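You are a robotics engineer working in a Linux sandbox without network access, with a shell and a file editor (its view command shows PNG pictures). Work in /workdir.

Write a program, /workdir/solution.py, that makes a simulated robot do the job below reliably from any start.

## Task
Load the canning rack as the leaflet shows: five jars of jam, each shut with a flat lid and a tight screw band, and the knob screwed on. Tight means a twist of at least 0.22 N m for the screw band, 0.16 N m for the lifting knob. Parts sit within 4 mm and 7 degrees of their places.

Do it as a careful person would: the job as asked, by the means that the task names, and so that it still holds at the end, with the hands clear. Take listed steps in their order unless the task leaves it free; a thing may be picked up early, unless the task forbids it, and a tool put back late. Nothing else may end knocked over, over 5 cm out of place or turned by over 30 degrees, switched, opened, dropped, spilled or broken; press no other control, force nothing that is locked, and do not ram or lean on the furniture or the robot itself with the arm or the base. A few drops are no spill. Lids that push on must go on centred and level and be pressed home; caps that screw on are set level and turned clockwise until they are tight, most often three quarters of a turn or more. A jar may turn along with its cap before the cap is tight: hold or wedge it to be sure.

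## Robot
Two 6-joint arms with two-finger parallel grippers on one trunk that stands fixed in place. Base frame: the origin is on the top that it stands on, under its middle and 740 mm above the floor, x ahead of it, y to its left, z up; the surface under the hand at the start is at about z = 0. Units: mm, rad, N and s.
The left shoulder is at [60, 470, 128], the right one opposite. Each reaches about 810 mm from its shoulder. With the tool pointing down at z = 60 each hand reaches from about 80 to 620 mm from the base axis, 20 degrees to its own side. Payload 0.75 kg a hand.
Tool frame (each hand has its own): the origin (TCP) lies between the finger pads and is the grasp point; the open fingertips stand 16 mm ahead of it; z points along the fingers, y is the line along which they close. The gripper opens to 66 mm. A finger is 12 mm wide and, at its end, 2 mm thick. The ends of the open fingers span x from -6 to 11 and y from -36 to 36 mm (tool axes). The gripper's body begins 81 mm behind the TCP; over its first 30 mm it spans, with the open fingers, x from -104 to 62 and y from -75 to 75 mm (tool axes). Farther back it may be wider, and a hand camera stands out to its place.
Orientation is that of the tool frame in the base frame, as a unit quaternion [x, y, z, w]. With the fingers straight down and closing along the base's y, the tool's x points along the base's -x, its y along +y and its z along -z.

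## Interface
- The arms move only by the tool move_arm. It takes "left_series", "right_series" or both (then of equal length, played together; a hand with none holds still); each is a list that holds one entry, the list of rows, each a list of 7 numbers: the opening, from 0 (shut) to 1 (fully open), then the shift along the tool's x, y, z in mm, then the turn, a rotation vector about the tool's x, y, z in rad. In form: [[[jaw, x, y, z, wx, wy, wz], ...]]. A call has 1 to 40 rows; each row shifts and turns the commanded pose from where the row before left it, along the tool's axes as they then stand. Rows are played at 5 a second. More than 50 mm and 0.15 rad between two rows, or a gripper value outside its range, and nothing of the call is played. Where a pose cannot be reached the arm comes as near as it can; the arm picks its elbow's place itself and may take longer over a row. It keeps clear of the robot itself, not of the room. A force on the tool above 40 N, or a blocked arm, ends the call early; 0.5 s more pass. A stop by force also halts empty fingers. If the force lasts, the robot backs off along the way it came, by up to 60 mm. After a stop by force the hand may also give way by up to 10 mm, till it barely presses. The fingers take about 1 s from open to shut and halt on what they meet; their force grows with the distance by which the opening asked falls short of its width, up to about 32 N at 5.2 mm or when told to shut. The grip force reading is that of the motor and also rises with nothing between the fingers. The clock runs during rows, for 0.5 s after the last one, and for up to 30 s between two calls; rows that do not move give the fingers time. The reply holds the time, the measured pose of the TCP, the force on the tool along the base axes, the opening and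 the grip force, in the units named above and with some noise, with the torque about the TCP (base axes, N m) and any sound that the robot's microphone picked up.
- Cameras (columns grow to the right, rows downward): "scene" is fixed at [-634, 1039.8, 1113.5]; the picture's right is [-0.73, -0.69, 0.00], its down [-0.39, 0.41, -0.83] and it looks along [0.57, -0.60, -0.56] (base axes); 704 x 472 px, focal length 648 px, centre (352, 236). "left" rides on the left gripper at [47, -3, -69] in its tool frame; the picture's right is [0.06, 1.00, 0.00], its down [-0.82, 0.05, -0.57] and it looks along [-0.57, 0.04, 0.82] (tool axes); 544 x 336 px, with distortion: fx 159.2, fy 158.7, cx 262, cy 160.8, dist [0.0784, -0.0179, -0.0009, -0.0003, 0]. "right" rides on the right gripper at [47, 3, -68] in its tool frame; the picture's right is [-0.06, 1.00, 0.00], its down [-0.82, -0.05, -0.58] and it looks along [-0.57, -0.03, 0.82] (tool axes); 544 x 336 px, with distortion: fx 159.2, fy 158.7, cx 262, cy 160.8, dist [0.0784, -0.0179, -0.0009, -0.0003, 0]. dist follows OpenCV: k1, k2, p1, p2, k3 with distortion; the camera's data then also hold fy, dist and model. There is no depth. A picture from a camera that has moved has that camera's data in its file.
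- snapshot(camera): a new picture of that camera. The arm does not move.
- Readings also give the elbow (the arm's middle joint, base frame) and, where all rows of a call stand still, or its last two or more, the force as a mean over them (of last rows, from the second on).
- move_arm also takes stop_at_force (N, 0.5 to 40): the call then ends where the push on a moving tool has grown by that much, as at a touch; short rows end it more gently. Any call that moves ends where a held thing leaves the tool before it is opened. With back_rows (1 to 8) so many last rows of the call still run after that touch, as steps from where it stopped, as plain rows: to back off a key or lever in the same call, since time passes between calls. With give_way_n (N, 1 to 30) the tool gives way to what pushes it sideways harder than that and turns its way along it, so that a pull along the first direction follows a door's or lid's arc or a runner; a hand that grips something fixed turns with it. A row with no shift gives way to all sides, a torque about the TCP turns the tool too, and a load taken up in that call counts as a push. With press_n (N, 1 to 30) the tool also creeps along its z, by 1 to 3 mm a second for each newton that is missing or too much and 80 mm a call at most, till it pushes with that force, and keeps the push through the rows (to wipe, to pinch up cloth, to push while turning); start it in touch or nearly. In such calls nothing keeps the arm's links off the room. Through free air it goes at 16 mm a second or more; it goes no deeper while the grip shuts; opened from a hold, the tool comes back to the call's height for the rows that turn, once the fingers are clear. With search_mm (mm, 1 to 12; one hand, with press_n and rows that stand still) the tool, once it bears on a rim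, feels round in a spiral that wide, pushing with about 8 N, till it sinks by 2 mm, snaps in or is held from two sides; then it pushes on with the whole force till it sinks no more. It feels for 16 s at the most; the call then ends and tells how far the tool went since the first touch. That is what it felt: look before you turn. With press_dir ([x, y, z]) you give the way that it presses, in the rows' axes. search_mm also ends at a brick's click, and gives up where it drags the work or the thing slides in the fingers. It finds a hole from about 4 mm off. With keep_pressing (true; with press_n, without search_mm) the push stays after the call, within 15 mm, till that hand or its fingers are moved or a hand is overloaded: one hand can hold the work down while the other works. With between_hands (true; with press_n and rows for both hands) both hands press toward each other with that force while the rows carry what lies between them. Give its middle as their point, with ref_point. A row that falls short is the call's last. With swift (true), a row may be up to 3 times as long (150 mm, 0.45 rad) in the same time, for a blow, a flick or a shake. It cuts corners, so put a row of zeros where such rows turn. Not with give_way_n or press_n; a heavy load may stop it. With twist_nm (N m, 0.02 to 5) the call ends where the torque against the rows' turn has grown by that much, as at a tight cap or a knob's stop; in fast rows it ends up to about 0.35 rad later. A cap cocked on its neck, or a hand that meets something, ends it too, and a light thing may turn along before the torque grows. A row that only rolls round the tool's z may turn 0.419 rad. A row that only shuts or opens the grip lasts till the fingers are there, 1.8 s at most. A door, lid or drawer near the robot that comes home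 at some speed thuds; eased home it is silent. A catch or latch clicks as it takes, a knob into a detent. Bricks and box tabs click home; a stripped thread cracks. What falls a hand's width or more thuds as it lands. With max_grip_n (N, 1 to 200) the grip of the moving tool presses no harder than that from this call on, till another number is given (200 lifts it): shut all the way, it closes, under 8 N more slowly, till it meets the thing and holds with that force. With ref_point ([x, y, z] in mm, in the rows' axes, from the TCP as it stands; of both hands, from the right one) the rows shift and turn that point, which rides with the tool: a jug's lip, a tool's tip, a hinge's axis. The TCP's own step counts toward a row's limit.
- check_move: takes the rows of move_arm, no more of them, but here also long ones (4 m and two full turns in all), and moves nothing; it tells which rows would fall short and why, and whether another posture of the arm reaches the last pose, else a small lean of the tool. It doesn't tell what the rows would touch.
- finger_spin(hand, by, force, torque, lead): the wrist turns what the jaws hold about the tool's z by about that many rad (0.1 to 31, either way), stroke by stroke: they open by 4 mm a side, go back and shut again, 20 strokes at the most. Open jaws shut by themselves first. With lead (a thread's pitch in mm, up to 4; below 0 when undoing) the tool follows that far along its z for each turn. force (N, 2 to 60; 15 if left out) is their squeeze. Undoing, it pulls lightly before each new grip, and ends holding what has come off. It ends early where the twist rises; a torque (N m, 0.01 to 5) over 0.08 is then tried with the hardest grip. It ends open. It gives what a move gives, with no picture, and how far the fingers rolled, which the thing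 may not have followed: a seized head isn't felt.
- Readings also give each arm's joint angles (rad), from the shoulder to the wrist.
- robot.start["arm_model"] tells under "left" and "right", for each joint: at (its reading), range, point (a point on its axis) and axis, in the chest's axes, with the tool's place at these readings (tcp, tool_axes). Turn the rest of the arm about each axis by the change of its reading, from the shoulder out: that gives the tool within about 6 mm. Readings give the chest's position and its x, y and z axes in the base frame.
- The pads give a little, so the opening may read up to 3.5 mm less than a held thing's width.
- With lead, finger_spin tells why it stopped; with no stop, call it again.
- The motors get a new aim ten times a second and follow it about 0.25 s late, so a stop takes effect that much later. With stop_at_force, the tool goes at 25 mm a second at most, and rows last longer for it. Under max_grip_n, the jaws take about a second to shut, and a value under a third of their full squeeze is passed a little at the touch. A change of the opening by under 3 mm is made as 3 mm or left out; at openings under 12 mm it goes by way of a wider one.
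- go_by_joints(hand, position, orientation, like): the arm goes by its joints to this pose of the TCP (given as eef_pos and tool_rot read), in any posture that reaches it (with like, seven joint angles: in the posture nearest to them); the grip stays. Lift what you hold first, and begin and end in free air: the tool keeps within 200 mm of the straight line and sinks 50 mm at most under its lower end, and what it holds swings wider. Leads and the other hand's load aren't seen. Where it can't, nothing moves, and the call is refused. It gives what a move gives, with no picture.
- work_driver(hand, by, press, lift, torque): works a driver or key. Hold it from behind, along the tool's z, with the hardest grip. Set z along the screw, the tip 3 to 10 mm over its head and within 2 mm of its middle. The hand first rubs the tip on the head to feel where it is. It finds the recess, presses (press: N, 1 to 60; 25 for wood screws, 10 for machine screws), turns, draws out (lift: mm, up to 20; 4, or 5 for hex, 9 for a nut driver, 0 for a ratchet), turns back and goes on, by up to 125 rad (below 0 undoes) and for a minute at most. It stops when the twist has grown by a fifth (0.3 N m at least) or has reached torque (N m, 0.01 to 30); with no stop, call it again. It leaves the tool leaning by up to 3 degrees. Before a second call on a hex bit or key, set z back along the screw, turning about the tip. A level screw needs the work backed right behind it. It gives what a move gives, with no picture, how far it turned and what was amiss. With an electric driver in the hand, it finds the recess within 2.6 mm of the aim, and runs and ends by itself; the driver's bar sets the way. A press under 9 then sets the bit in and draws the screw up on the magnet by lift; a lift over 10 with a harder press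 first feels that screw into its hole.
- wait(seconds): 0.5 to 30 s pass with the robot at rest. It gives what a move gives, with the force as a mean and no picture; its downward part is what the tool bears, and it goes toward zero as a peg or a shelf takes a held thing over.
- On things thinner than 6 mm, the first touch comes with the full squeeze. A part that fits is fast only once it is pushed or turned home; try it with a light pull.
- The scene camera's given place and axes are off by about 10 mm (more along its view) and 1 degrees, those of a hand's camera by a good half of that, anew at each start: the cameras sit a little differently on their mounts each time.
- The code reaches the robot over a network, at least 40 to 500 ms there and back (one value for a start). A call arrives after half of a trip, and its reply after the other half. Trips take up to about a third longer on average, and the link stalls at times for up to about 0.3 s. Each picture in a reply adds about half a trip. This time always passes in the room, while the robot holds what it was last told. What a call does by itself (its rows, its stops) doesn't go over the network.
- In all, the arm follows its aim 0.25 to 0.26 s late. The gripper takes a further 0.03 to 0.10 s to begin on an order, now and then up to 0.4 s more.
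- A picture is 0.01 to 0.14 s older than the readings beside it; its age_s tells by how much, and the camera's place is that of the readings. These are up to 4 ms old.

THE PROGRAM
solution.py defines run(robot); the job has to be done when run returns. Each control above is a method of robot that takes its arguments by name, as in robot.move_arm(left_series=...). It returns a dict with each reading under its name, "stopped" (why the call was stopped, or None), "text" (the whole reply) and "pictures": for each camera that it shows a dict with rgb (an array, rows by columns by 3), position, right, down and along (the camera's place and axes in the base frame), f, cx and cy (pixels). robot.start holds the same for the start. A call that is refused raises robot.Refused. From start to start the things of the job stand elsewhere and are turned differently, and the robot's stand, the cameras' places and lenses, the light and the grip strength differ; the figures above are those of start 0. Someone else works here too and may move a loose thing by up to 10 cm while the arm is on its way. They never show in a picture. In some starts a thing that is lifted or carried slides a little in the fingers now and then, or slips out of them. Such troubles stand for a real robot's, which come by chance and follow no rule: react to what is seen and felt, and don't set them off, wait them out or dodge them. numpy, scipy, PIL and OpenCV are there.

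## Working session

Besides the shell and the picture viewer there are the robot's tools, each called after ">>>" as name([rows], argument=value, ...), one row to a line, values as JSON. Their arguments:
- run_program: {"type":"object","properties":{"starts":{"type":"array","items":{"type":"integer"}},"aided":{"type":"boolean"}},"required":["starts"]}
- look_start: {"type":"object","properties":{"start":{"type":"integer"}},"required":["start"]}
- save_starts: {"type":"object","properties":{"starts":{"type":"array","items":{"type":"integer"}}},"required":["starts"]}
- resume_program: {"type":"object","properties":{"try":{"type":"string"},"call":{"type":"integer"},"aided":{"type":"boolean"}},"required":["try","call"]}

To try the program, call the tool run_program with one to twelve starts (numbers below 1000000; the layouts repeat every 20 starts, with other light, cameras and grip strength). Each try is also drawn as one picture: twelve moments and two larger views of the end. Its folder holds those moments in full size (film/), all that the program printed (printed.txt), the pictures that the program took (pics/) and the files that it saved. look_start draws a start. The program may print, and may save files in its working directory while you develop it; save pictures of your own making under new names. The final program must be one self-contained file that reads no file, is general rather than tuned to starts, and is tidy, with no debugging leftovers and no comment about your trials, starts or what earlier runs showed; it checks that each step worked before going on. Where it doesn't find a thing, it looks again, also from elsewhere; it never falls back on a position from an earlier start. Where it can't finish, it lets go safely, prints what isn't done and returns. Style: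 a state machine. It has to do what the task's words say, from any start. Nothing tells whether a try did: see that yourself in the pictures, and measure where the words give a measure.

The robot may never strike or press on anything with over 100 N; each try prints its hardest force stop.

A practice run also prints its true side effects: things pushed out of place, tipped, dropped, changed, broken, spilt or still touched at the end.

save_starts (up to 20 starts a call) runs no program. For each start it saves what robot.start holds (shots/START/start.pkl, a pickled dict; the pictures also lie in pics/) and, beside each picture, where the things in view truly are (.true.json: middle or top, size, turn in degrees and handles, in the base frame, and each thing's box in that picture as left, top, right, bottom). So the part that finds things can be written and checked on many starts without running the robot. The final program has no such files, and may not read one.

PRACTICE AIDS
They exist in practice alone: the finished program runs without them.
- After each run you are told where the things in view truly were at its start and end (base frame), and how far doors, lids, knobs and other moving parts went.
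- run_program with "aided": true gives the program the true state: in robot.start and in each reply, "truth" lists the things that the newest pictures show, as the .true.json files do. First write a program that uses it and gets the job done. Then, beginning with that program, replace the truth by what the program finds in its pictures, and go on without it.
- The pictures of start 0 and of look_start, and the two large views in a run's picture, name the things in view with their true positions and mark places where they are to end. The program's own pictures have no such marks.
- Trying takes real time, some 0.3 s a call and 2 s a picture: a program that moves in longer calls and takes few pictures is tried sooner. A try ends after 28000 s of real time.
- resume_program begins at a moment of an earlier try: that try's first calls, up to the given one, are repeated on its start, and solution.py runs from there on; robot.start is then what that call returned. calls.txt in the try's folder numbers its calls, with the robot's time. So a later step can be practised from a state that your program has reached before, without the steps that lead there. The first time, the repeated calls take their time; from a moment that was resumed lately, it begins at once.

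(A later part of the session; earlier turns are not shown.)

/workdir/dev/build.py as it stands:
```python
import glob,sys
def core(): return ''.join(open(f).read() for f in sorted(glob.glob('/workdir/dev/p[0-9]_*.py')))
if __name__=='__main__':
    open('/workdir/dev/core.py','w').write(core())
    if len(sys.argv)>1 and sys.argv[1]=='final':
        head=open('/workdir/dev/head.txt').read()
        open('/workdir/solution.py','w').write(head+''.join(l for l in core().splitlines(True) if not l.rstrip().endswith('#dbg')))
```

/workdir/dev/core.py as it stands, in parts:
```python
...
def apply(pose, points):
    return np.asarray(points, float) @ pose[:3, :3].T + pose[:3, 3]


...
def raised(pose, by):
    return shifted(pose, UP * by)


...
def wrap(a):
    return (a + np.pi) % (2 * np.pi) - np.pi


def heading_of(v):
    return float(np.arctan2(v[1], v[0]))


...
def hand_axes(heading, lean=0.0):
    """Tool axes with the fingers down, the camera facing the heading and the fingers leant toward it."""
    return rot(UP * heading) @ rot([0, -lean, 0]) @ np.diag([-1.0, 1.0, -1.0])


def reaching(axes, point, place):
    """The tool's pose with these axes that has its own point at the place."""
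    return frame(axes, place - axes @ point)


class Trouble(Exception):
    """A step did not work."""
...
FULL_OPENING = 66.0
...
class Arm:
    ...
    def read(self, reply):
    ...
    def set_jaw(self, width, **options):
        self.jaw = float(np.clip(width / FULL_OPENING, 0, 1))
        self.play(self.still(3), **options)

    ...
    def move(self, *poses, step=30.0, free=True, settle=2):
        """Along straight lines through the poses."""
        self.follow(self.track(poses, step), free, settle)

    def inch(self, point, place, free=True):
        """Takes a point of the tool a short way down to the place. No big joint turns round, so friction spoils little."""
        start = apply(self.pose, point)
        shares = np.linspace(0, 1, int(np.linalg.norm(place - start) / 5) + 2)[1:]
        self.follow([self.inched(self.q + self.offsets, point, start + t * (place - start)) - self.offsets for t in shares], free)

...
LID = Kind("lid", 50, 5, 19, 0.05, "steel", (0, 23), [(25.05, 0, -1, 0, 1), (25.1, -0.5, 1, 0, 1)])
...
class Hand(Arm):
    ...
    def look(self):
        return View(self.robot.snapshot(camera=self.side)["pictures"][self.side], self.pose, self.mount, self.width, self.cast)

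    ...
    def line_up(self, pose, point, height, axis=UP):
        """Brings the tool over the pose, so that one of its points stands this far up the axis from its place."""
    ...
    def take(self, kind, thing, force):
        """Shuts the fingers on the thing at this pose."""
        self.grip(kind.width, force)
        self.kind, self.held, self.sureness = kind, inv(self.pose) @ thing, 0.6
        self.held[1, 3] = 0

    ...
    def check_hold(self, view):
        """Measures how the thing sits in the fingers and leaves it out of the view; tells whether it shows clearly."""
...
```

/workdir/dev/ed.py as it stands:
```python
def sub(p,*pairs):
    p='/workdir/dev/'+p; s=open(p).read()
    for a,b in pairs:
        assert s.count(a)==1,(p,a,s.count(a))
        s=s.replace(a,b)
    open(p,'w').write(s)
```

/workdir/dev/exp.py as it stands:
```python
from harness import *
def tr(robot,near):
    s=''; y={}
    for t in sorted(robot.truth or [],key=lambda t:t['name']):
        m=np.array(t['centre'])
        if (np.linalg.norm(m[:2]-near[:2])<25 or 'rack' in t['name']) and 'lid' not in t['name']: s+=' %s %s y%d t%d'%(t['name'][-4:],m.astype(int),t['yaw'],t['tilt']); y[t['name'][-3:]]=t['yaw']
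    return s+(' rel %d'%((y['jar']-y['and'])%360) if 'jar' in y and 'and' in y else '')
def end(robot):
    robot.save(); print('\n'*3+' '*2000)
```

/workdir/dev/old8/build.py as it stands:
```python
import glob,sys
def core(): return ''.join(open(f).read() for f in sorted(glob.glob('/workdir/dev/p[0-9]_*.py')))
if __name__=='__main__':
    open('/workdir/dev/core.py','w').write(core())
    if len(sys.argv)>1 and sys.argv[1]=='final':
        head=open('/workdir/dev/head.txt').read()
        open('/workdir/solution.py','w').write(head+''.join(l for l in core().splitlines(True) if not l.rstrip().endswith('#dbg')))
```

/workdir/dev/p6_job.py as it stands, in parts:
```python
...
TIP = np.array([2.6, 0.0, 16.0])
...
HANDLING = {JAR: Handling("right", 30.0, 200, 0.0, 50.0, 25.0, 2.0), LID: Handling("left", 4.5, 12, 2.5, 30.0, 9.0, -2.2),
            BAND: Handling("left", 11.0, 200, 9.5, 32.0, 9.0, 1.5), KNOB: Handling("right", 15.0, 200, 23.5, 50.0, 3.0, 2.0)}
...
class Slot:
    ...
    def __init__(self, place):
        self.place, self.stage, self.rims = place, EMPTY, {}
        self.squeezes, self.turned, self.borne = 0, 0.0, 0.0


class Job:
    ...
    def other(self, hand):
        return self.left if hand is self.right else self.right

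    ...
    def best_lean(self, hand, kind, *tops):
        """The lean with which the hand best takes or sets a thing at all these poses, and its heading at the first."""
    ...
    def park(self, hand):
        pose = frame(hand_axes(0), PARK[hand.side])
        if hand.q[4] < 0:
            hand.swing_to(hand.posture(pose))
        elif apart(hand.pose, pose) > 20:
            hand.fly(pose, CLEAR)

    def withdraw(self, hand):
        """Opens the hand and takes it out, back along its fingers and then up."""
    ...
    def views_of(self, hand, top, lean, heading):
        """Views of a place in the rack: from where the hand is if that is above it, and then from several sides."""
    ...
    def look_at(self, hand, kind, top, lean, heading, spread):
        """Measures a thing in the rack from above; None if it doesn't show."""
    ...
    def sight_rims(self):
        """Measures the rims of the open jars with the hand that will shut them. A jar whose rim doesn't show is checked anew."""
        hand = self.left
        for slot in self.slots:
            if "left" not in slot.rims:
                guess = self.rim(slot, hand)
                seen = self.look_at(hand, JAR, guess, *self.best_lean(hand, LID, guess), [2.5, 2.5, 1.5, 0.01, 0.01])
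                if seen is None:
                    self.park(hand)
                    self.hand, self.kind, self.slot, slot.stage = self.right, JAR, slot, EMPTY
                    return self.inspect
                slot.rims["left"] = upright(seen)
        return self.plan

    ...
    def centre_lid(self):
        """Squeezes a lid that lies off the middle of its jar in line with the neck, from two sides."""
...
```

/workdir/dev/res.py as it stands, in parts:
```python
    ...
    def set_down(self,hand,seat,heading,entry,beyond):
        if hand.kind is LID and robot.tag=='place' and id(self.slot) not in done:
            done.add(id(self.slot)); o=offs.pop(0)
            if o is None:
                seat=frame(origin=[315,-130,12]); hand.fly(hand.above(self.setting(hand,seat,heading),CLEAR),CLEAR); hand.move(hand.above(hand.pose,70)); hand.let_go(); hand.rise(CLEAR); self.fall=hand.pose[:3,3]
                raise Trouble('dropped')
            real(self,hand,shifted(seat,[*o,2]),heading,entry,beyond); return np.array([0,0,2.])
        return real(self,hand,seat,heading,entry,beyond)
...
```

```bash
cd /workdir && sed -n 640,910p dev/p6_job.py
```

```text
        return self.place

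    def place(self):
        """Carries the thing to its place and sets it in."""
        kind, hand, slot, how = self.kind, self.hand, self.slot, HANDLING[self.kind]
        for _ in range(3):
            seat = self.seat
            heading = self.best_heading(hand, lambda a: self.setting(hand, seat, a), seat)[0]
            if heading is None:
                raise Trouble(f"the {kind.name}'s place can't be reached")
            if kind is KNOB:
                heading, sweep = self.free_sweep(hand, seat, 5.2)
            self.carry(hand, self.setting(hand, seat, heading), how.hover)
            self.resume = self.plan if kind is KNOB else self.inspect
            view = hand.look()
            hand.check_hold(view)
            if not self.follow_rack(view, hand is self.right) and not self.jar_shows(hand, view):
                raise Trouble("the rack doesn't show")
            if apart(self.seat, seat) < 8:
                break
        for nudge in NUDGES:
            *aside, left = self.set_down(hand, shifted(self.seat, [*nudge, 0]), heading, how.entry, how.beyond) + [*nudge, 0]
            if kind is KNOB and left < 4.0 and self.thread_takes(hand, sweep):
                slot.stage, slot.turned = STARTED, sweep
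                self.withdraw(hand)
                return self.plan
            if kind is not KNOB and left < 4.0 - how.beyond and (kind is not LID or np.hypot(*aside) < 1.8):
                self.withdraw(hand)
                return self.inspect
            hand.move(raised(hand.pose, how.entry + 18 - left), step=10)
            hand.check_hold(hand.look())
        if kind is BAND:
            self.resume = self.centre_lid
        raise Trouble(f"the {kind.name} doesn't go into its place")

    def inspect(self):
        """Checks that the thing sits in its place; one that sits badly is centred or taken again."""
        kind, hand, slot, seat = self.kind, self.hand, self.slot, self.seat
        self.resume = self.inspect
        for view in self.views_of(hand, seat, *self.best_lean(hand, kind, seat)):
            seen, quality = fit_thing(kind, [view], seat, [2.5, 2.5, 0.5, 0.01, 0.01] if kind is LID else [2.5, 2.5, 2.5, 0.05, 0.05])
            face = face_share(kind, view, seen)
            print('    placed', seen[:3, 3].round(1), difference(seen, seat)[:5], '%.2f %.2f' % (quality, face), 'jam %.3f' % share_of(view, "jam", seat, [14, 17, 19, 21]))  #dbg
            if kind is LID:
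                off = apart(seen, shifted(seat, 1.4 * unit((view.eye - seat[:3, 3]) * [1, 1, 0])))  # the thread makes it seem nearer
                sits = face > 0.7 and (quality < 0.5 or off < 3 + 2 * slot.squeezes) and share_of(view, "jam", seat, [14, 17, 19, 21]) < 0.02
                if not sits and face > 0.85 and quality > 0.5 and 3 < off < 12:
                    return self.centre_lid
            else:
                sits = face > 0.3 and quality > 0.6 and np.linalg.norm(difference(seen, seat) * [1, 1, 1, 40, 40, 0]) < 5.0
            if sits:
                if kind is JAR:
                    slot.rims["right"] = frame(origin=[*seen[:2, 3], JAR.top])
                slot.stage += 1
                return self.plan
            self.thing, quality = fit_thing(kind, [view], seat, [6, 6, 4, 0.15, 0.15])
            print('    badly', self.thing[:3, 3].round(1), difference(self.thing, seat)[:5], '%.2f %.2f' % (quality, face_share(kind, view, self.thing)))  #dbg
            if quality > 0.7 and face_share(kind, view, self.thing) > 0.5 and np.linalg.norm(difference(self.thing, seat) * [1, 1, 1, 40, 40, 0]) > 4.5:
                return self.pick
        if kind is LID:
            slot.rims.pop("left", None)  # the jar has to show open before another lid comes
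        return self.plan

    def centre_lid(self):
        """Squeezes a lid that lies off the middle of its jar in line with the neck, from two sides."""
        hand, rim = self.right, self.rim(self.slot, self.right)
        self.resume = self.inspect
        self.slot.squeezes += 1
        self.park(self.left)
        heading, sweep = self.free_sweep(hand, rim, 1.6)
        lid = self.look_at(hand, LID, raised(rim, 4), 0, heading, [4, 4, 0.5, 0.03, 0.03])
        middle = rim[:2, 3] if lid is None else (rim[:2, 3] + lid[:2, 3]) / 2
        for turn in (0, sweep):
            hand.settle_at(reaching(hand_axes(heading - turn), TIP, [*middle, rim[2, 3] - 3.5]), within=1.5, step=10)
            hand.grip(LID.width, HANDLING[LID].grip)
            print('    squeeze', hand.width, apply(hand.pose, TIP) - rim[:3, 3])  #dbg
            hand.let_go()
        self.withdraw(hand)
        self.park(hand)
        return self.inspect

    # ---- states: screwing

    def run_down(self):
        """Turns a band down its thread until the jar turns along."""
        hand, slot = self.right, self.slot
        self.park(self.left)
        guess = raised(self.rim(slot, hand), HANDLING[BAND].rest)
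        heading, sweep = self.free_sweep(hand, guess, 3.4)
        top = self.look_at(hand, BAND, guess, 0, heading, [2.5, 2.5, 2.5, 0.03, 0.03])
        if top is None:
            raise Trouble("a band doesn't show")
        print('    sweep', heading - hand.bearing(top[:3, 3]), sweep)  #dbg
        strokes = int(np.ceil(9.4 / sweep))
        for stroke in range(strokes):
            sunk = min(BAND_TRAVEL, THREAD_LEAD * slot.turned / (2 * np.pi))
            hand.settle_at(frame(hand_axes(heading), [*top[:2, 3], guess[2, 3] + 8 - sunk]), within=1.5, step=12)
            hand.grip(BAND.width)
            was = hand.pose  #dbg
            turned = hand.play(hand.bear(9) + hand.roll(sweep))
            print('    stroke', turned, hand.width, '%.2f' % hand.twist, hand.pose[:3, 3] - was[:3, 3])  #dbg
            slot.turned += sweep
            hand.let_go()
            if not turned:
                raise Trouble("the hand was stopped while it turned a band")
            if stroke < strokes - 1:
                hand.play(hand.roll(-sweep))
        hand.move(raised(hand.pose, 36), step=15)
        seen, quality = fit_thing(BAND, [hand.look()], raised(top, -BAND_TRAVEL), [2.5, 2.5, 2.5, 0.03, 0.03])
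        print('    after', seen[:3, 3].round(1), difference(seen, top)[:5], '%.2f' % quality)  #dbg
        if quality > 0.6:
            change = (seen[:3, 3] - slot.rims.get("right", seen)[:3, 3]) * [1, 1, 0]
            slot.rims = {side: shifted(rim, change) for side, rim in slot.rims.items()}
        hand.rise(CLEAR)
        if quality > 0.6 and seen[2, 3] > guess[2, 3] - 0.4 * BAND_TRAVEL:
            raise Trouble("a band didn't go down its thread")
        slot.stage = SEATED
        return self.plan

    def review(self):
        """Looks from above at what was only glimpsed where the hands will need the room."""
        hand, guess = self.right, self.glimpses()[0]
        self.forget(KNOB, guess)
        self.park(self.left)
        hand.fly(frame(hand_axes(hand.bearing(guess[:3, 3])), [*guess[:2, 3], CLEAR]), CLEAR)
        self.loose[KNOB] += [(pose, 1.0) for pose, _ in find_things(KNOB, hand.look(), guess[:2, 3] - 25, guess[:2, 3] + 25)]
        return self.plan

    def tighten(self):
        """One hand holds the jar while the other twists its band tight."""
        slot = self.slot
        holder, way = self.best_hands(self.rim(slot, self.right))
        turner = self.other(holder)
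        self.park(turner)
        if holder.q[4] > 0:
            self.park(holder)
        hold = holding_jar(self.rim(slot, holder), way)
        back = shifted(hold, 25 * level(way))
        holder.jaw = turner.jaw = 1.0
        holder.swing_to(holder.posture(raised(back, 110), -1))
        holder.move(raised(back, 15))
        holder.settle_at(back, within=1.5)
        holder.look()  #dbg
        holder.move(hold, step=10)
        print('    holder', difference(holder.pose, hold))  #dbg
        holder.grip(JAR.width)
        holder.play(holder.bear(0))
        print('    holder', holder.width, difference(holder.pose, hold))  #dbg
        guess = raised(self.rim(slot, turner), HANDLING[BAND].rest - BAND_TRAVEL)
        turner.fly(raised(turning_band(guess, way), 65), CLEAR)
        top, quality = fit_thing(BAND, [turner.look()], guess, [2.5, 2.5, 1.5, 0.02, 0.02])
        print('    band', difference(top, guess)[:5], '%.2f' % quality)  #dbg
        pose = turning_band(top if quality > 0.55 else guess, way)
        turner.move(raised(pose, 18))
        turner.settle_at(pose, within=1.5, step=8)
        turner.grip(BAND.width)
        before, slot.borne = slot.borne, turner.wring(BAND_TWIST, 0.025)
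        slot.stage = TIGHT if slot.borne > 0.75 or min(slot.borne, before) > 0.6 else SEATED if slot.borne > 0.45 else STARTED
        self.withdraw(turner)
        self.park(turner)
        self.withdraw(holder)
        if slot.stage != TIGHT:
            raise Trouble("a band didn't come tight")
        return self.plan

    def screw_knob(self):
        """Turns the knob down the post: quickly in a soft grip, near its seat slowly in a hard one. Then twists it tight."""
        hand, post, tight = self.right, self.post, False
        self.park(self.left)
        heading, sweep = self.free_sweep(hand, self.seat, 5.2)
        for view in self.views_of(hand, self.seat, 0, heading):
            view.hide(self.seat, KNOB.width / 2 + 2, KNOB.height)
            if self.follow_rack(view, True):
                break
        else:
            raise Trouble("the rack doesn't show")
        middle, height = self.seat[:2, 3], self.seat[2, 3] - 6
        hand.travel(frame(hand_axes(heading), [*middle, height + 40]))
        for _ in range(10):
            sunk = KNOB_LEAD * min(post.turned, KNOB_THREAD) / (2 * np.pi)
            hand.settle_at(frame(hand_axes(heading), [*middle, height - sunk]), within=1.5, step=12)
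            hand.grip(KNOB.width, 16)
            was = hand.pose  #dbg
            start, quick = hand.q[5], np.clip(KNOB_THREAD - 1.0 - post.turned, 0.05, sweep)
            free = hand.play(hand.roll(quick), twist_nm=0.13) and hand.twist < 0.13
            print('    stroke', free, hand.width, '%.2f %.2f' % (hand.twist, hand.q[5]), hand.pose[:3, 3] - was[:3, 3], hand.reply['stopped'])  #dbg
            if quick < sweep or not free:
                hand.grip(KNOB.width)
                hand.play(hand.bear(12))  # the push keeps the rack from turning along
                rest = max(0.1, sweep - hand.roll_sign * (hand.q[5] - start))
                if not hand.play(hand.roll(rest, 0.07), twist_nm=0.1) or hand.twist > 0.13:
                    print('    slow', hand.width, '%.2f %.2f' % (hand.twist, hand.q[5]), hand.pose[:3, 3] - was[:3, 3], hand.reply['stopped'])  #dbg
                    tight = hand.wring(KNOB_TWIST, 0.014) > 0.75
            post.turned += hand.roll_sign * (hand.q[5] - start)
            middle = hand.pose[:2, 3]  # the light rack goes where the fingers take it
            hand.let_go()
            if tight:
                break
            hand.play(hand.roll(hand.roll_sign * (start - hand.q[5])))
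        hand.move(raised(hand.pose, 35), hand.above(hand.pose, CLEAR + 20), step=[15, 30])
        print('    knob', post.turned, tight, middle - self.seat[:2, 3])  #dbg
        if not tight or post.turned < 0.75 * KNOB_THREAD:
            raise Trouble("the knob isn't down and tight")
        post.stage = TIGHT
        return self.plan

    # ---- states: the end

    def finish(self):
        """Takes the hands clear."""
        for hand in sorted(self.hands.values(), key=lambda h: h.q[4] < 0):
            self.park(hand)
        print("Done: five jars are shut tight in the rack, and the knob is screwed on.")

    def recover(self):
        """Gets both hands free after a step that did not work; what they hold goes back where it came from."""
        for hand in sorted(self.hands.values(), key=lambda h: h.q[4] < 0):
            hand.play(hand.still(1))
            self.mishaps.append(hand.pose)
            if hand.kind is not None:
                self.fall = (self.thing if hand.holds() else hand.pose)[:3, 3]
            if hand.holds():
                hand.check_hold(hand.look())
                heading = self.best_heading(hand, lambda a: self.setting(hand, self.thing, a), self.thing)[0]
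                if heading is None:
                    heading = hand.bearing(self.thing[:3, 3])
                self.carry(hand, self.setting(hand, self.thing, heading), 35)
                self.set_down(hand, self.thing, heading, 8, HANDLING[hand.kind].beyond)
            self.withdraw(hand)
            hand.jaw, hand.kind = 1.0, None
            if hand.q[4] < 0:
                self.park(self.other(hand))
                self.park(hand)
        return self.resume

    def give_up(self):
        """Lets go, takes the hands clear and prints what isn't done."""
        for hand in sorted(self.hands.values(), key=lambda h: h.q[4] < 0):
            for step in (self.withdraw, Hand.let_go, self.park):
                try:
                    step(hand)
                except self.troubles as trouble:
                    print(f"give_up: {trouble}")
        for stage, what in ((JARRED, "jars aren't in the rack"), (LIDDED, "lids aren't on"), (STARTED, "bands aren't on"), (TIGHT, "bands aren't tight")):
            count = sum(slot.stage < stage for slot in self.slots)
            if count:
                print(f"Not done: {count} of the 5 {what}.")
        if self.post.stage < TIGHT:
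            print("Not done: the knob isn't screwed tight.")

    def step(self, state):
        """Runs a state and gives the next. A state that keeps coming up with nothing gained ends the job."""
        progress = (state.__name__, self.resume.__name__ if self.slot is None else sum(s.stage for s in self.slots + [self.post]))
        self.tries[progress] += 1
        if self.tries[progress] > MOST_TRIES:
            return self.give_up
        try:
            return state()
        except self.troubles as trouble:
            print(f"{state.__name__}: {trouble}")
            print('    TROUBLE')  #dbg
            return self.recover


def run(robot):
    job = Job(robot)
    state = job.fit_cameras
    while state is not None:
        state = job.step(state)
```

```bash
cd /workdir && sed -n 1,130p dev/p4_things.py && cat dev/res.py && cat dev/full.py
```

```text
# ---------------------------------------------------------------- jars, lids, bands and the knob

RADIAL = np.array([level(a) for a in np.linspace(0, 2 * np.pi, 72, endpoint=False)])
OPPONENT = np.array([[0.17, 1.0, 0.35], [0.17, -1.0, 0.35], [0.17, 0.0, -0.7]])
MAT_TOP = 8.0
FAR_SIDE = 540.0  # beyond it stand the leaflet, with its pictures of the things, and maybe a wall


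class Kind:
    """A round thing. Its pose has the origin in the middle of its top and z up its axis.

    Each ring of its outline is (radius, height, side, inner, tint). Side 1 is the arc toward the
    camera and -1 the far one; an inner ring is seen against what lies inside it; tint is 1 where the
    kind's colour is on the thing's own side of the ring and -1 where it is on the other.
    """

    def __init__(self, name, width, height, top, slant, colour, face, rings):
        self.name, self.width, self.height, self.top, self.slant = name, width, height, top, slant
        self.colour, self.face, self.rings = colour, face, np.array(rings, float)

    def outline(self, view, pose):
        """Points of the outline that the view shows, their pixels, the way into the thing and their tints."""
        eye = apply(inv(pose), view.eye)
        radius, height, side, inner, _ = self.rings.T[:, :, None]
        points = radius[..., None] * RADIAL + height[..., None] * UP
        sight = unit(eye - points)
        shown = (sight * RADIAL).sum(2) * side > 0.03
        for k in np.flatnonzero(inner):
            passing = points + sight * ((height[k] - height) / sight[..., 2])[..., None]
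            blocked = (inner > 0) & (np.hypot(passing[..., 0], passing[..., 1]) > radius[k] - 0.3)
            blocked[k] = False
            shown &= ~blocked
        ring, place = np.nonzero(shown)
        points, inward = points[shown], RADIAL[place] * (2 * inner[ring] - 1)
        uv = view.project(points, pose)
        normals = unit(view.project(points + np.cross(UP, inward), pose) - uv)[:, ::-1] * [1, -1]
        normals *= np.sign(((view.project(points + inward, pose) - uv) * normals).sum(1))[:, None]
        clear = view.shows(uv - 3 * normals) & view.shows(uv)
        return points[clear], uv[clear], normals[clear], self.rings[ring[clear], 4]


JAR = Kind("jar", 55, 66, 72, 0.17, "glossy jam", (0, 17), [(21.5, -8.9, -1, 1, -1), (20.9, 0, 1, 1, -1), (24.4, 0.2, -1, 0, 0)])
LID = Kind("lid", 50, 5, 19, 0.05, "steel", (0, 23), [(25.05, 0, -1, 0, 1), (25.1, -0.5, 1, 0, 1)])
BAND = Kind("band", 57, 15, 21, 0.15, "gold", (21, 28), [(28.6, -0.5, -1, 0, 1), (20.5, -0.5, 1, 1, 1), (28.1, -15.8, 1, 0, 1)])
KNOB = Kind("knob", 32, 26, 26, 0.05, "black", (0, 14), [(15.7, -2.2, -1, 0, 1), (15.7, -13.6, 1, 0, 1)])
LYING = {KNOB: 1.71, JAR: np.pi / 2}  # the tilt of one that rests on its side
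MIDDLE = {KNOB: 7.0, JAR: 33.0}  # how far below its top a fallen one is gripped


def hull(*rings):
    """Points of a convex round part, from its (radius, height) rings."""
    return np.vstack([radius * RADIAL[::3] + height * UP for radius, height in rings])


KNOB_PARTS = [hull((13.5, 0), (15.5, -2), (15.5, -12), (8, -17)), hull((8, -17), (8, -26))]  # head and stem
JAR_PARTS = [hull((24.5, -63)), hull((24.5, -62), (24.5, -16)), hull((24.5, -15), (24.5, 0)), hull((20, -4))]  # foot, jam, neck, mouth


def colour_edges(view, uv, normals, reach):
    """Where the colour first leaves the background's, along each normal; and whether it does so clearly."""
    for span, softness in ((reach, 12.0), (1.0, 1e3)):
        places, steps = across(uv, normals, span)
        colours = sample(view.rgb, places) @ OPPONENT
        gap = np.linalg.norm(colours - colours[:, :3].mean(1, keepdims=True), axis=2)
        offsets, rise = steepest(gap * softness / (gap + softness), steps, span)
        uv = uv + offsets[:, None] * normals
    return uv, rise > 3.0


def search_outline(kind, views, guess, spread):
    """The nudge of the guess, out of many random ones, that lays the outline on the strongest edges."""
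    draws, middle, scatter = np.random.default_rng(0), np.zeros(6), np.diag(spread ** 2)
    for gap in (4.0, 3.0, 2.5, 2.0, 1.5):
        tries = draws.multivariate_normal(middle, scatter, 250)
        turns = Rotation.from_rotvec(tries[:, 3:]).as_matrix() @ guess[:3, :3]
        scores = -0.004 * ((tries / spread) ** 2).sum(1)
        for view in views:
            points, _, normals, tints = kind.outline(view, nudged(guess, middle))
            uv = view.project(points @ turns.transpose(0, 2, 1) + (guess[:3, 3] + tries[:, :3])[:, None])
            within, without = uv + gap * normals, uv - gap * normals
            contrast = np.linalg.norm((sample(view.rgb, within) - sample(view.rgb, without)) @ OPPONENT, axis=2)
            colour = view.colours[kind.colour]
            marks = contrast / (contrast + 20) + 0.5 * tints * (sample(colour, within) - sample(colour, without))
            scores += marks.sum(1) / max(len(points), 20) / len(views)
        best = tries[np.argsort(-scores)[:20]]
        middle, scatter = best.mean(0), 1.5 * np.cov(best.T) + np.diag((0.04 * spread) ** 2)
    return middle


def fit_thing(kind, views, guess, spread, search=True):
    """The pose near the guess that fits the outline in these views, and the share of the outline that bears it out."""
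    spread = np.r_[spread, 1e-6]
    x = search_outline(kind, views, guess, spread) if search else np.zeros(6)

    def misfit(x):
        pose = nudged(guess, x)
        return np.concatenate([((view.project(points, pose) - uv) * normals).sum(1) for view, points, uv, normals in edges])

    for reach in (3, 2, 1.5):
        edges, count = [], 0
        for view in views:
            points, uv, normals, _ = kind.outline(view, nudged(guess, x))
            uv, clear = colour_edges(view, uv, normals, reach)
            edges.append((view, points[clear], uv[clear], normals[clear]))
            count += len(points)
        if count < 25:
            return guess, 0.0
        x = fit(misfit, x, spread, 0.25 * reach, 3)
    return nudged(guess, x), float((np.abs(misfit(x)) < 0.7).sum() / max(count, 45))


def fit_standing(kind, view, guess, spread, slant):
    """Fits a thing that may stand tilted. One view can feign a tilt, so an upright fit goes first if it is as good."""
    straight = fit_thing(kind, [view], upright(guess), [spread, spread, spread, 0.02, 0.02])
    tilted = fit_thing(kind, [view], guess, [spread, spread, spread, slant, slant])
    return tilted if tilted[1] > straight[1] + 0.04 and angle(tilted[0][:3, 2], UP) < 0.55 else straight


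def dark_edges(view, middle):
    """Seen from above round a place: cells whose sum over a shape is the length of its outline that is dark within."""
    shade, seen, _ = view.plan(np.log(view.grey + 5), middle - 36, middle + 35.5, middle[2], 1.0)
    slopes = np.array(np.gradient(blur(shade, 1.2))) * seen
    slopes /= np.linalg.norm(slopes, axis=0) + 0.03
    return np.gradient(slopes[0], axis=0) + np.gradient(slopes[1], axis=1)


def tilted_axes(tilt, way):
    """The axes of a thing whose top is tilted toward a heading."""
    return rot(tilt * np.cross(UP, level(way)))
import sys,os; sys.path.insert(0,'/workdir/dev')
from exp import *
CK='/workdir/runs/029_start182/ck/199.pkl'
def run(robot):
    robot=Recorder(robot); job,name=load(CK,robot)
    for s in job.slots+[job.post]: s.squeezes,s.borne=0,0.0
    job.hand=job.left
    offs=[(0,-5),(7,3),(-6,6),(3,9),None]; real=Job.set_down; done=set()
    def set_down(self,hand,seat,heading,entry,beyond):
        if hand.kind is LID and robot.tag=='place' and id(self.slot) not in done:
            done.add(id(self.slot)); o=offs.pop(0)
            if o is None:
                seat=frame(origin=[315,-130,12]); hand.fly(hand.above(self.setting(hand,seat,heading),CLEAR),CLEAR); hand.move(hand.above(hand.pose,70)); hand.let_go(); hand.rise(CLEAR); self.fall=hand.pose[:3,3]
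                raise Trouble('dropped')
            real(self,hand,shifted(seat,[*o,2]),heading,entry,beyond); return np.array([0,0,2.])
        return real(self,hand,seat,heading,entry,beyond)
    Job.set_down=set_down
    loop(job,getattr(job,name),robot,stop=lambda j,s:s.__name__=='run_down'); print(' '*2600+'.')
import sys; sys.path.insert(0,'/workdir/dev')
from exp import *
def run(robot):
    robot=Recorder(robot); job=Job(robot); loop(job,job.fit_cameras,robot); print(' '*2600+'.')
```

```bash
cd /workdir && cat > /tmp/e1.py <<'EOF'
import sys; sys.path.insert(0,'/workdir/dev')
from ed import sub
s=open('/workdir/dev/p6_job.py').read()
a=s.index('    def centre_lid(self):'); b=s.index('    # ---- states: screwing')
new='''    def centre_lid(self):
        """Takes a lid that lies off the middle of its jar by its very edge, above the neck, and moves it over."""
        hand, rim = self.right, self.rim(self.slot, self.right)
        self.resume = self.inspect
        self.slot.shifts += 1
        self.park(self.left)
        bearing = hand.bearing(rim[:3, 3])
        lid = self.look_at(hand, LID, raised(rim, 4), 0, bearing, [4, 4, 0.5, 0.03, 0.03])
        if lid is None:
            raise Trouble("a lid doesn't show on its jar")
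        heading = bearing + wrap(2 * (heading_of(lid[:3, 3] - rim[:3, 3]) - bearing)) / 2
        for height in (2.4, 1.2, 0.0, -1.2):
            pose = reaching(hand_axes(heading), TIP, [*lid[:2, 3], rim[2, 3] + height])
            hand.line_up(pose, TIP, 2.0)
            hand.inch(TIP, apply(pose, TIP))
            hand.set_jaw(0, max_grip_n=HANDLING[LID].grip)
            print('    edge', hand.width, apply(hand.pose, TIP) - rim[:3, 3])  #dbg
            if hand.width > LID.width - 4:
                break
            hand.set_jaw(FULL_OPENING)
        self.thing = lid
        hand.take(LID, lid, HANDLING[LID].grip)
        hand.move(raised(hand.pose, 13), step=7)
        hand.check_hold(hand.look())
        self.set_down(hand, raised(rim, HANDLING[LID].rest), heading, 4, -1)
        self.withdraw(hand)
        return self.inspect

'''
open('/workdir/dev/p6_job.py','w').write(s[:a]+new+s[b:])
sub('p6_job.py',
 ("self.squeezes, self.turned, self.borne = 0, 0.0, 0.0","self.shifts, self.turned, self.borne = 0, 0.0, 0.0"),
 ("off < 3 + 2 * slot.squeezes","off < 3 + slot.shifts"),
 ("""        self.resume = self.inspect
        for view in self.views_of(hand, seat, *self.best_lean(hand, kind, seat)):""",
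  """        self.resume = self.inspect
        self.park(self.other(hand))
        for view in self.views_of(hand, seat, *self.best_lean(hand, kind, seat)):"""),
 ("""                    self.park(hand)
                    self.hand, self.kind, self.slot, slot.stage""","""                    self.hand, self.kind, self.slot, slot.stage"""),
)
EOF
python3 /tmp/e1.py && python3 dev/build.py && sed -i 's/s.squeezes,s.borne/s.shifts,s.borne/' dev/res.py && cp dev/res.py solution.py && cat dev/harness.py | head -60
```

```text
"""dev only: runs a Job with checkpoints; resumes from a checkpoint"""
import sys,pickle,traceback,time,os,json; sys.path.insert(0,'/workdir/dev')
import core
from core import *
from rec import Recorder
np.set_printoptions(precision=2,suppress=True,linewidth=200)
KINDS={k.name:k for k in (JAR,LID,BAND,KNOB)}
class P(pickle.Pickler):
    def persistent_id(s,o):
        if isinstance(o,Recorder): return 'robot'
        if isinstance(o,Kind): return o.name
def save(job,state,robot):
    os.makedirs('ck',exist_ok=True); P(open('ck/%03d.pkl'%robot.n,'wb')).dump((job,state.__name__ if state else None))
def load(path,robot):
    class U(pickle.Unpickler):
        def persistent_load(s,i): return robot if i=='robot' else KINDS[i]
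    job,name=U(open(path,'rb')).load()
    if robot is not None: robot.n=int(os.path.basename(path)[:-4])
    return job,name
def loop(job,state,robot,stop=None):
    try:
        while state:
            save(job,state,robot); print('[%d] %s'%(robot.n,state.__name__),job.kind.name if job.kind else '',job.slots.index(job.slot) if job.slot in job.slots else '','t=%.0f'%max(h.reply['time'] for h in job.hands.values()),flush=True)
            if stop and stop(job,state): break
            robot.tag=state.__name__
            state=job.step(state)
        save(job,state,robot); print('[%d] end'%robot.n,[s.stage for s in job.slots],job.post.stage)
    except Exception: traceback.print_exc(file=sys.stdout)
    finally: robot.save()
```

>>> resume_program(try="029_start182", call=199)

```text
start 182: the program ran to its end; ended at 1252 s after 487 calls; force stops 0; side effects: none; picture: runs/032_start182/film.png
truly, at the start (base frame, mm): canning rack middle [361.0, -67.0, 50.0], turned -87.0 degrees; canning jar middle [254.0, -260.0, 41.0], turned 153.0 degrees; flat lid middle [301.0, 101.0, 19.0], turned 93.0 degrees; canning jar middle [367.0, -250.0, 41.0], turned 95.0 degrees; flat lid middle [385.0, 105.0, 19.0], turned 93.0 degrees; canning jar middle [484.0, -291.0, 41.0], turned 39.0 degrees; flat lid middle [469.0, 109.0, 19.0], turned 93.0 degrees; canning jar middle [290.0, -344.0, 41.0], turned 95.0 degrees; flat lid middle [297.0, 183.0, 19.0], turned 93.0 degrees; canning jar middle [400.0, -388.0, 39.0], turned 57.0 degrees; flat lid middle [381.0, 187.0, 19.0], turned 93.0 degrees; screw band middle [293.0, 265.0, 16.0], turned 93.0 degrees; screw band middle [377.0, 269.0, 16.0], turned 93.0 degrees; screw band middle [493.0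, 255.0, 16.0], turned -99.0 degrees; screw band middle [289.0, 347.0, 16.0], turned 93.0 degrees; screw band middle [373.0, 351.0, 16.0], turned 93.0 degrees
truly, at the end (base frame, mm): canning rack middle [197.0, -34.0, 50.0], turned -113.0 degrees; canning jar middle [242.0, 20.0, 39.0], turned 173.0 degrees; flat lid middle [263.0, -61.0, 72.0], turned 94.0 degrees; canning jar middle [161.0, 23.0, 39.0], turned 172.0 degrees; flat lid middle [131.0, -51.0, 72.0], turned 61.0 degrees; canning jar middle [131.0, -51.0, 39.0], turned 85.0 degrees; flat lid middle [161.0, 23.0, 72.0], turned 87.0 degrees; canning jar middle [263.0, -62.0, 39.0], turned -161.0 degrees; flat lid middle [192.0, -105.0, 72.0], turned 68.0 degrees; canning jar middle [192.0, -105.0, 39.0], turned 163.0 degrees; flat lid middle [242.0, 19.0, 72.0], turned 66.0 degrees; screw band middle [192.0, -105.0, 74.0], turned 77.0 degrees; screw band middle [263.0, -62.0, 74.0], turned 58.0 degrees; screw band middle [242.0, 20.0, 74.0], turned -118.0 degrees; screw band middle [131.0, -51.0, 74.0], turned 78.0 degrees; screw band middle [161.0, 23.0, 74.0], turned 72.0 degrees
                                                                                                                                                                                                                                                                                                                                                                                                                                                                                                                                                                                                                                                                                                                                                                                                                                                                                                                                                                                                                                                                                                                                                                                                                                                                           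                                                                                                                                                                                                                                                                                                                                                                                                                                                                                                                                                                                                                                                                                                                                                                                                                                                                                                                                                                                                                                                                                                                                                                                                                                                                                                                       .
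```

```bash
cd /workdir && grep -E '^\[|edge|placed|TROUBLE|: ' runs/032_start182/printed.txt | cut -c1-130 | head -120
```

```text
[199] find lid 4 t=358
[204] pick lid 4 t=368
[214] place lid 4 t=384
[225] inspect lid 4 t=406
    placed [ 201.1 -112.2   78.4] [-0.56 -6.4   1.81 -0.04  0.  ] 0.59 1.00 jam 0.059
[226] centre_lid lid 4 t=406
    edge 48.8 [-0.7  -1.7  -0.19]
[248] inspect lid 4 t=447
    placed [ 198.5 -104.    78.4] [-3.14  1.82  1.82 -0.04 -0.04] 0.71 1.00 jam 0.000
[252] plan lid 4 t=458
[252] find lid 0 t=458
[255] pick lid 0 t=462
[266] place lid 0 t=480
[277] inspect lid 0 t=500
    placed [279.7 -62.9  76.5] [ 6.28  1.11  1.03  0.   -0.02] 0.82 0.97 jam 0.000
[278] centre_lid lid 0 t=500
    edge 48.7 [5.93 0.79 0.61]
[300] inspect lid 0 t=540
    placed [272.  -62.6  76.9] [-1.46  1.42  1.41 -0.03 -0.02] 0.61 1.00 jam 0.000
[304] plan lid 0 t=549
[304] find lid 3 t=549
[307] pick lid 3 t=554
[316] place lid 3 t=567
[326] inspect lid 3 t=588
    placed [141.  -49.5  77.3] [-0.04  2.38  0.57 -0.01 -0.01] 0.38 0.97 jam 0.000
[327] plan lid 3 t=588
[327] find lid 1 t=588
[329] pick lid 1 t=592
[337] place lid 1 t=605
[347] inspect lid 1 t=625
    placed [256.1  22.9  76.6] [ 1.74  5.85  1.36 -0.01 -0.01] 0.53 0.98 jam 0.000
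[348] centre_lid lid 1 t=625
    edge 48.7 [1.79 7.72 2.59]
[368] inspect lid 1 t=662
    placed [254.7  18.4  76.6] [ 0.26  1.31  1.31 -0.01  0.01] 0.68 1.00 jam 0.000
[372] plan lid 1 t=672
[372] find lid 2 t=672
[375] pick lid 2 t=676
[386] place lid 2 t=693
    NOTE 391 stopped in row 5 (left hand): the held thing left the tool; the commanded pose is now the measured one
place: the left arm stopped on its way: stopped in row 5 (left hand): the held thing left the tool; the commanded pose is now the 
    TROUBLE
[391] recover lid 2 t=708
[395] inspect lid 2 t=714
    placed [172.4  22.9  74.2] [-0.16  0.65 -1.64  0.    0.  ] 0.64 0.15 jam 0.670
    placed [172.7  23.3  74.7] [ 0.13  0.96 -1.18  0.01  0.  ] 0.69 0.14 jam 0.712
    placed [172.4  23.2  75.1] [-0.18  0.9  -0.77  0.01 -0.  ] 0.54 0.15 jam 0.680
[405] plan lid 2 t=731
[405] sight_rims lid 2 t=731
[406] plan lid 2 t=731
[406] seek lid 2 t=731
[410] find lid 2 t=743
[425] find lid 2 t=784
[431] pick lid 2 t=797
[439] place lid 2 t=810
[450] inspect lid 2 t=832
    placed [173.5  23.6  76.6] [ 0.79 -0.5   2.12  0.02  0.01] 0.65 1.00 jam 0.000
[451] plan lid 2 t=832
[452] find band 4 t=839
[454] pick band 4 t=842
[465] place band 4 t=858
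[475] inspect band 4 t=880
    placed [ 203.4 -107.1   83.1] [ 1.78 -1.26 -0.57  0.01 -0.  ] 0.91 1.00 jam 0.000
[476] plan band 4 t=880
[476] find band 0 t=880
[478] pick band 0 t=886
[489] place band 0 t=902
[499] inspect band 0 t=924
    placed [273.6 -64.9  81.5] [ 0.16 -0.88 -1.02 -0.   -0.  ] 0.88 0.99 jam 0.000
[500] plan band 0 t=924
[500] find band 3 t=924
[502] pick band 3 t=929
[513] place band 3 t=944
place: the band doesn't go into its place
    TROUBLE
[558] recover band 3 t=1015
[569] centre_lid band 3 t=1039
    edge 48.8 [-3.82  7.06  2.23]
[591] inspect band 3 t=1076
    placed [139.5 -51.5  82. ] [-1.55  0.38 -1.72  0.07 -0.06] 0.37 0.00 jam 0.000
    placed [138.4 -52.1  85.9] [-2.69 -0.21  2.18  0.08 -0.04] 0.43 0.00 jam 0.000
    placed [140.6 -52.   78.8] [-0.48 -0.12 -4.92  0.12 -0.17] 0.47 0.00 jam 0.000
[602] plan band 3 t=1100
[602] seek band 3 t=1100
[606] find band 3 t=1112
[608] pick band 3 t=1115
[618] place band 3 t=1129
[638] inspect band 3 t=1167
    placed [142.2 -53.3  84.1] [ 1.11 -1.45  0.35  0.02  0.01] 0.74 1.00 jam 0.000
[639] plan band 3 t=1167
[639] find band 1 t=1167
[641] pick band 1 t=1172
[652] place band 1 t=1188
[660] inspect band 1 t=1207
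    placed [253.9  16.9  80.5] [-0.49 -0.17 -1.78 -0.01  0.  ] 0.87 0.99 jam 0.000
[661] plan band 1 t=1207
[661] find band 2 t=1207
[663] pick band 2 t=1212
[673] place band 2 t=1226
[685] inspect band 2 t=1252
    placed [172.8  21.3  82.3] [ 0.7  -0.78 -1.33  0.   -0.01] 0.87 0.99 jam 0.000
[686] plan band 2 t=1252
[686] run_down band 4 t=1252
[686] end [3, 3, 3, 3, 3] 0
```

```bash
cd /workdir && python3 dev/build.py final && wc -l solution.py && grep -n "dbg\|open(\|import " solution.py | head -20 && python3 - <<'EOF'
import ast,re,collections
src=open('/workdir/solution.py').read(); tree=ast.parse(src)
names=collections.Counter(re.findall(r'[A-Za-z_][A-Za-z_0-9]*',src))
for n in ast.walk(tree):
    if isinstance(n,(ast.FunctionDef,ast.ClassDef)) and names[n.name]<2: print('unused def',n.name)
    if isinstance(n,ast.FunctionDef):
        st={x.id for x in ast.walk(n) if isinstance(x,ast.Name) and isinstance(x.ctx,ast.Store)}
        ld={x.id for x in ast.walk(n) if isinstance(x,ast.Name) and isinstance(x.ctx,ast.Load)}
        ar={a.arg for a in n.args.args}
        u=(st|ar)-ld-{'_','self'}
        if u: print('unused in',n.name,u)
for n in tree.body:
    if isinstance(n,ast.Assign):
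        for x in ast.walk(n):
            if isinstance(x,ast.Name) and isinstance(x.ctx,ast.Store) and names[x.id]<2: print('unused const',x.id)
print('longest line',max(map(len,src.splitlines())))
EOF
```

```text
2001 solution.py
8:from collections import Counter, namedtuple
9:from copy import copy
10:from functools import cached_property
11:from itertools import product
13:import cv2
14:import numpy as np
15:from scipy import ndimage
16:from scipy.optimize import least_squares
17:from scipy.spatial import cKDTree
18:from scipy.spatial.transform import Rotation
unused def run
longest line 154
```

>>> run_program(starts=[188,191,194,207])

```text
start 188: the program ran to its end; ended at 1306 s after 753 calls; force stops 0; side effects: none; picture: runs/033_start188/film.png
truly, at the start (base frame, mm): canning rack middle [356.0, -71.0, 50.0], turned -86.0 degrees; canning jar middle [261.0, -253.0, 41.0], turned 7.0 degrees; flat lid middle [291.0, 107.0, 19.0], turned 90.0 degrees; canning jar middle [383.0, -268.0, 41.0], turned 85.0 degrees; flat lid middle [375.0, 107.0, 19.0], turned 90.0 degrees; canning jar middle [473.0, -258.0, 41.0], turned -25.0 degrees; flat lid middle [459.0, 107.0, 19.0], turned 90.0 degrees; canning jar middle [246.0, -397.0, 39.0], turned 164.0 degrees; flat lid middle [291.0, 189.0, 19.0], turned 90.0 degrees; canning jar middle [376.0, -353.0, 41.0], turned 85.0 degrees; flat lid middle [375.0, 189.0, 19.0], turned 90.0 degrees; screw band middle [291.0, 271.0, 16.0], turned 90.0 degrees; screw band middle [394.0, 285.0, 16.0], turned 60.0 degrees; screw band middle [508.0, 291.0, 14.0], turned -131.0 degrees; screw band middle [303.0, 397.0, 14.0], turned -7.0 degrees; screw band middle [400.0, 399.0, 14.0],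 turned -83.0 degrees
truly, at the end (base frame, mm): canning rack middle [204.0, -46.0, 50.0], turned -120.0 degrees; canning jar middle [255.0, 2.0, 39.0], turned -103.0 degrees; flat lid middle [137.0, -54.0, 72.0], turned -47.0 degrees; canning jar middle [176.0, 18.0, 39.0], turned 30.0 degrees; flat lid middle [254.0, 1.0, 72.0], turned -49.0 degrees; canning jar middle [265.0, -79.0, 39.0], turned -100.0 degrees; flat lid middle [176.0, 18.0, 72.0], turned -68.0 degrees; canning jar middle [189.0, -113.0, 39.0], turned 18.0 degrees; flat lid middle [190.0, -113.0, 72.0], turned -43.0 degrees; canning jar middle [137.0, -53.0, 39.0], turned -5.0 degrees; flat lid middle [264.0, -79.0, 72.0], turned -80.0 degrees; screw band middle [189.0, -113.0, 69.0], turned -178.0 degrees; screw band middle [265.0, -79.0, 69.0], turned 108.0 degrees; screw band middle [137.0, -53.0, 69.0], turned -60.0 degrees; screw band middle [176.0, 18.0, 69.0], turned 77.0 degrees; screw band middle [255.0, 2.0, 69.0], turned 7.0 degrees
pick: the band isn't where it was seen
Done: five jars are shut tight in the rack, and the knob is screwed on.

start 191: the program ran to its end; ended at 1348 s after 743 calls; force stops 0; side effects: none; picture: runs/033_start191/film.png
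truly, at the start (base frame, mm): canning rack middle [256.0, -8.0, 50.0], turned -176.0 degrees; canning jar middle [224.0, -229.0, 41.0], turned 98.0 degrees; flat lid middle [241.0, 157.0, 19.0], turned 90.0 degrees; canning jar middle [309.0, -216.0, 41.0], turned 98.0 degrees; flat lid middle [325.0, 157.0, 19.0], turned 90.0 degrees; canning jar middle [415.0, -242.0, 41.0], turned 44.0 degrees; flat lid middle [409.0, 157.0, 19.0], turned 90.0 degrees; canning jar middle [203.0, -331.0, 41.0], turned 158.0 degrees; flat lid middle [241.0, 239.0, 19.0], turned 90.0 degrees; canning jar middle [333.0, -353.0, 39.0], turned -73.0 degrees; flat lid middle [325.0, 239.0, 19.0], turned 90.0 degrees; screw band middle [241.0, 321.0, 16.0], turned 90.0 degrees; screw band middle [325.0, 321.0, 16.0], turned 90.0 degrees; screw band middle [429.0, 357.0, 16.0], turned -105.0 degrees; screw band middle [241.0, 403.0, 16.0], turned 90.0 degrees; screw band middle [325.0, 403.0, 16.0], turned 90.0 degrees
truly, at the end (base frame, mm): canning rack middle [207.0, -53.0, 50.0], turned 162.0 degrees; canning jar middle [265.0, -12.0, 39.0], turned -15.0 degrees; flat lid middle [265.0, -12.0, 72.0], turned -51.0 degrees; canning jar middle [187.0, 13.0, 39.0], turned 43.0 degrees; flat lid middle [264.0, -92.0, 72.0], turned -85.0 degrees; canning jar middle [265.0, -92.0, 39.0], turned -48.0 degrees; flat lid middle [138.0, -53.0, 72.0], turned -87.0 degrees; canning jar middle [138.0, -54.0, 39.0], turned 12.0 degrees; flat lid middle [187.0, 13.0, 72.0], turned -63.0 degrees; canning jar middle [187.0, -117.0, 39.0], turned 124.0 degrees; flat lid middle [188.0, -117.0, 72.0], turned -105.0 degrees; screw band middle [187.0, -117.0, 69.0], turned 170.0 degrees; screw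 band middle [265.0, -92.0, 69.0], turned 153.0 degrees; screw band middle [138.0, -54.0, 69.0], turned -24.0 degrees; screw band middle [187.0, 13.0, 69.0], turned 170.0 degrees; screw band middle [265.0, -12.0, 69.0], turned 157.0 degrees
Done: five jars are shut tight in the rack, and the knob is screwed on.

start 194: the program ran to its end; ended at 317 s after 174 calls; force stops 0; side effects: none; picture: runs/033_start194/film.png
truly, at the start (base frame, mm): canning rack middle [261.0, -72.0, 50.0], turned -97.0 degrees; canning jar middle [116.0, -250.0, 37.0], turned 138.0 degrees; flat lid middle [200.0, 102.0, 19.0], turned 89.0 degrees; canning jar middle [262.0, -251.0, 41.0], turned 90.0 degrees; flat lid middle [284.0, 99.0, 19.0], turned 89.0 degrees; canning jar middle [348.0, -251.0, 41.0], turned 90.0 degrees; flat lid middle [368.0, 97.0, 19.0], turned 89.0 degrees; canning jar middle [177.0, -338.0, 41.0], turned 90.0 degrees; flat lid middle [202.0, 183.0, 19.0], turned 89.0 degrees; canning jar middle [263.0, -337.0, 41.0], turned 90.0 degrees; flat lid middle [286.0, 181.0, 19.0], turned 89.0 degrees; screw band middle [205.0, 255.0, 16.0], turned -85.0 degrees; screw band middle [288.0, 263.0, 16.0], turned 89.0 degrees; screw band middle [395.0, 278.0, 16.0], turned 82.0 degrees; screw band middle [206.0, 347.0, 16.0], turned 89.0 degrees; screw band middle [362.0, 386.0, 14.0], turned -45.0 degrees
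truly, at the end (base frame, mm): canning rack middle [200.0, -53.0, 50.0], turned -113.0 degrees; canning jar middle [89.0, -195.0, 33.0], turned -150.0 degrees; flat lid middle [200.0, 102.0, 19.0], turned 89.0 degrees; canning jar middle [245.0, 0.0, 39.0], turned 122.0 degrees; flat lid middle [284.0, 99.0, 19.0], turned 89.0 degrees; canning jar middle [164.0, 6.0, 39.0], turned 178.0 degrees; flat lid middle [368.0, 97.0, 19.0], turned 89.0 degrees; canning jar middle [264.0, -80.0, 39.0], turned -164.0 degrees; flat lid middle [202.0, 183.0, 19.0], turned 89.0 degrees; canning jar middle [263.0, -337.0, 41.0], turned 90.0 degrees; flat lid middle [286.0, 181.0, 19.0], turned 89.0 degrees; screw band middle [205.0, 255.0, 16.0], turned -85.0 degrees; screw band middle [288.0, 263.0, 16.0], turned 89.0 degrees; screw band middle [395.0, 278.0, 16.0], turned 82.0 degrees; screw band middle [206.0, 347.0, 16.0], turned 89.0 degrees; screw band middle [362.0, 386.0, 14.0], turned -45.0 degrees
pick: the jar isn't where it was seen
recover: the right arm can't reach [ 102. -244.  136.]
recover: the right arm can't reach [ 102. -244.  136.]
recover: the right arm can't reach [ 102. -244.  136.]
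recover: the right arm can't reach [ 102. -244.  136.]
recover: the right arm can't reach [ 102. -244.  136.]
recover: the right arm can't reach [ 102. -244.  136.]
recover: the right arm can't reach [ 102. -244.  136.]
recover: the right arm can't reach [ 102. -244.  136.]
recover: the right arm can't reach [ 102. -244.  137.]
recover: the right arm can't reach [ 102. -244.  137.]
give_up: the right arm can't reach [ 102. -243.  137.]
Not done: 2 of the 5 jars aren't in the rack.
Not done: 5 of the 5 lids aren't on.
Not done: 5 of the 5 bands aren't on.
Not done: 5 of the 5 bands aren't tight.
Not done: the knob isn't screwed tight.

start 207: the program ran to its end; ended at 1514 s after 767 calls; force stops 0; side effects: none; picture: runs/033_start207/film.png
truly, at the start (base frame, mm): canning rack middle [325.0, -65.0, 50.0], turned -90.0 degrees; canning jar middle [233.0, -224.0, 41.0], turned 124.0 degrees; flat lid middle [238.0, 107.0, 19.0], turned 88.0 degrees; canning jar middle [335.0, -242.0, 41.0], turned 92.0 degrees; flat lid middle [322.0, 104.0, 19.0], turned 88.0 degrees; canning jar middle [446.0, -219.0, 41.0], turned 176.0 degrees; flat lid middle [406.0, 100.0, 19.0], turned 88.0 degrees; canning jar middle [199.0, -365.0, 38.0], turned -142.0 degrees; flat lid middle [242.0, 189.0, 19.0], turned 88.0 degrees; canning jar middle [384.0, -366.0, 41.0], turned 69.0 degrees; flat lid middle [326.0, 186.0, 19.0], turned 88.0 degrees; screw band middle [245.0, 271.0, 16.0], turned 88.0 degrees; screw band middle [329.0, 268.0, 16.0], turned 88.0 degrees; screw band middle [413.0, 279.0, 16.0], turned -151.0 degrees; screw band middle [218.0, 394.0, 12.0], turned -47.0 degrees; screw band middle [337.0, 390.0, 15.0], turned 128.0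 degrees
truly, at the end (base frame, mm): canning rack middle [208.0, -48.0, 50.0], turned -114.0 degrees; canning jar middle [256.0, 3.0, 39.0], turned 5.0 degrees; flat lid middle [202.0, -116.0, 72.0], turned -75.0 degrees; canning jar middle [173.0, 12.0, 39.0], turned 56.0 degrees; flat lid middle [273.0, -75.0, 72.0], turned -59.0 degrees; canning jar middle [273.0, -75.0, 39.0], turned 95.0 degrees; flat lid middle [173.0, 12.0, 72.0], turned -72.0 degrees; canning jar middle [142.0, -62.0, 39.0], turned -97.0 degrees; flat lid middle [255.0, 3.0, 72.0], turned -52.0 degrees; canning jar middle [202.0, -116.0, 39.0], turned 0.0 degrees; flat lid middle [142.0, -62.0, 72.0], turned -76.0 degrees; screw band middle [202.0, -116.0, 69.0], turned -144.0 degrees; screw band middle [273.0, -75.0, 69.0], turned -170.0 degrees; screw band middle [142.0, -62.0, 69.0], turned -45.0 degrees; screw band middle [173.0, 12.0, 69.0], turned 16.0 degrees; screw band middle [256.0, 3.0, 69.0], turned -134.0 degrees
Done: five jars are shut tight in the rack, and the knob is screwed on.
```

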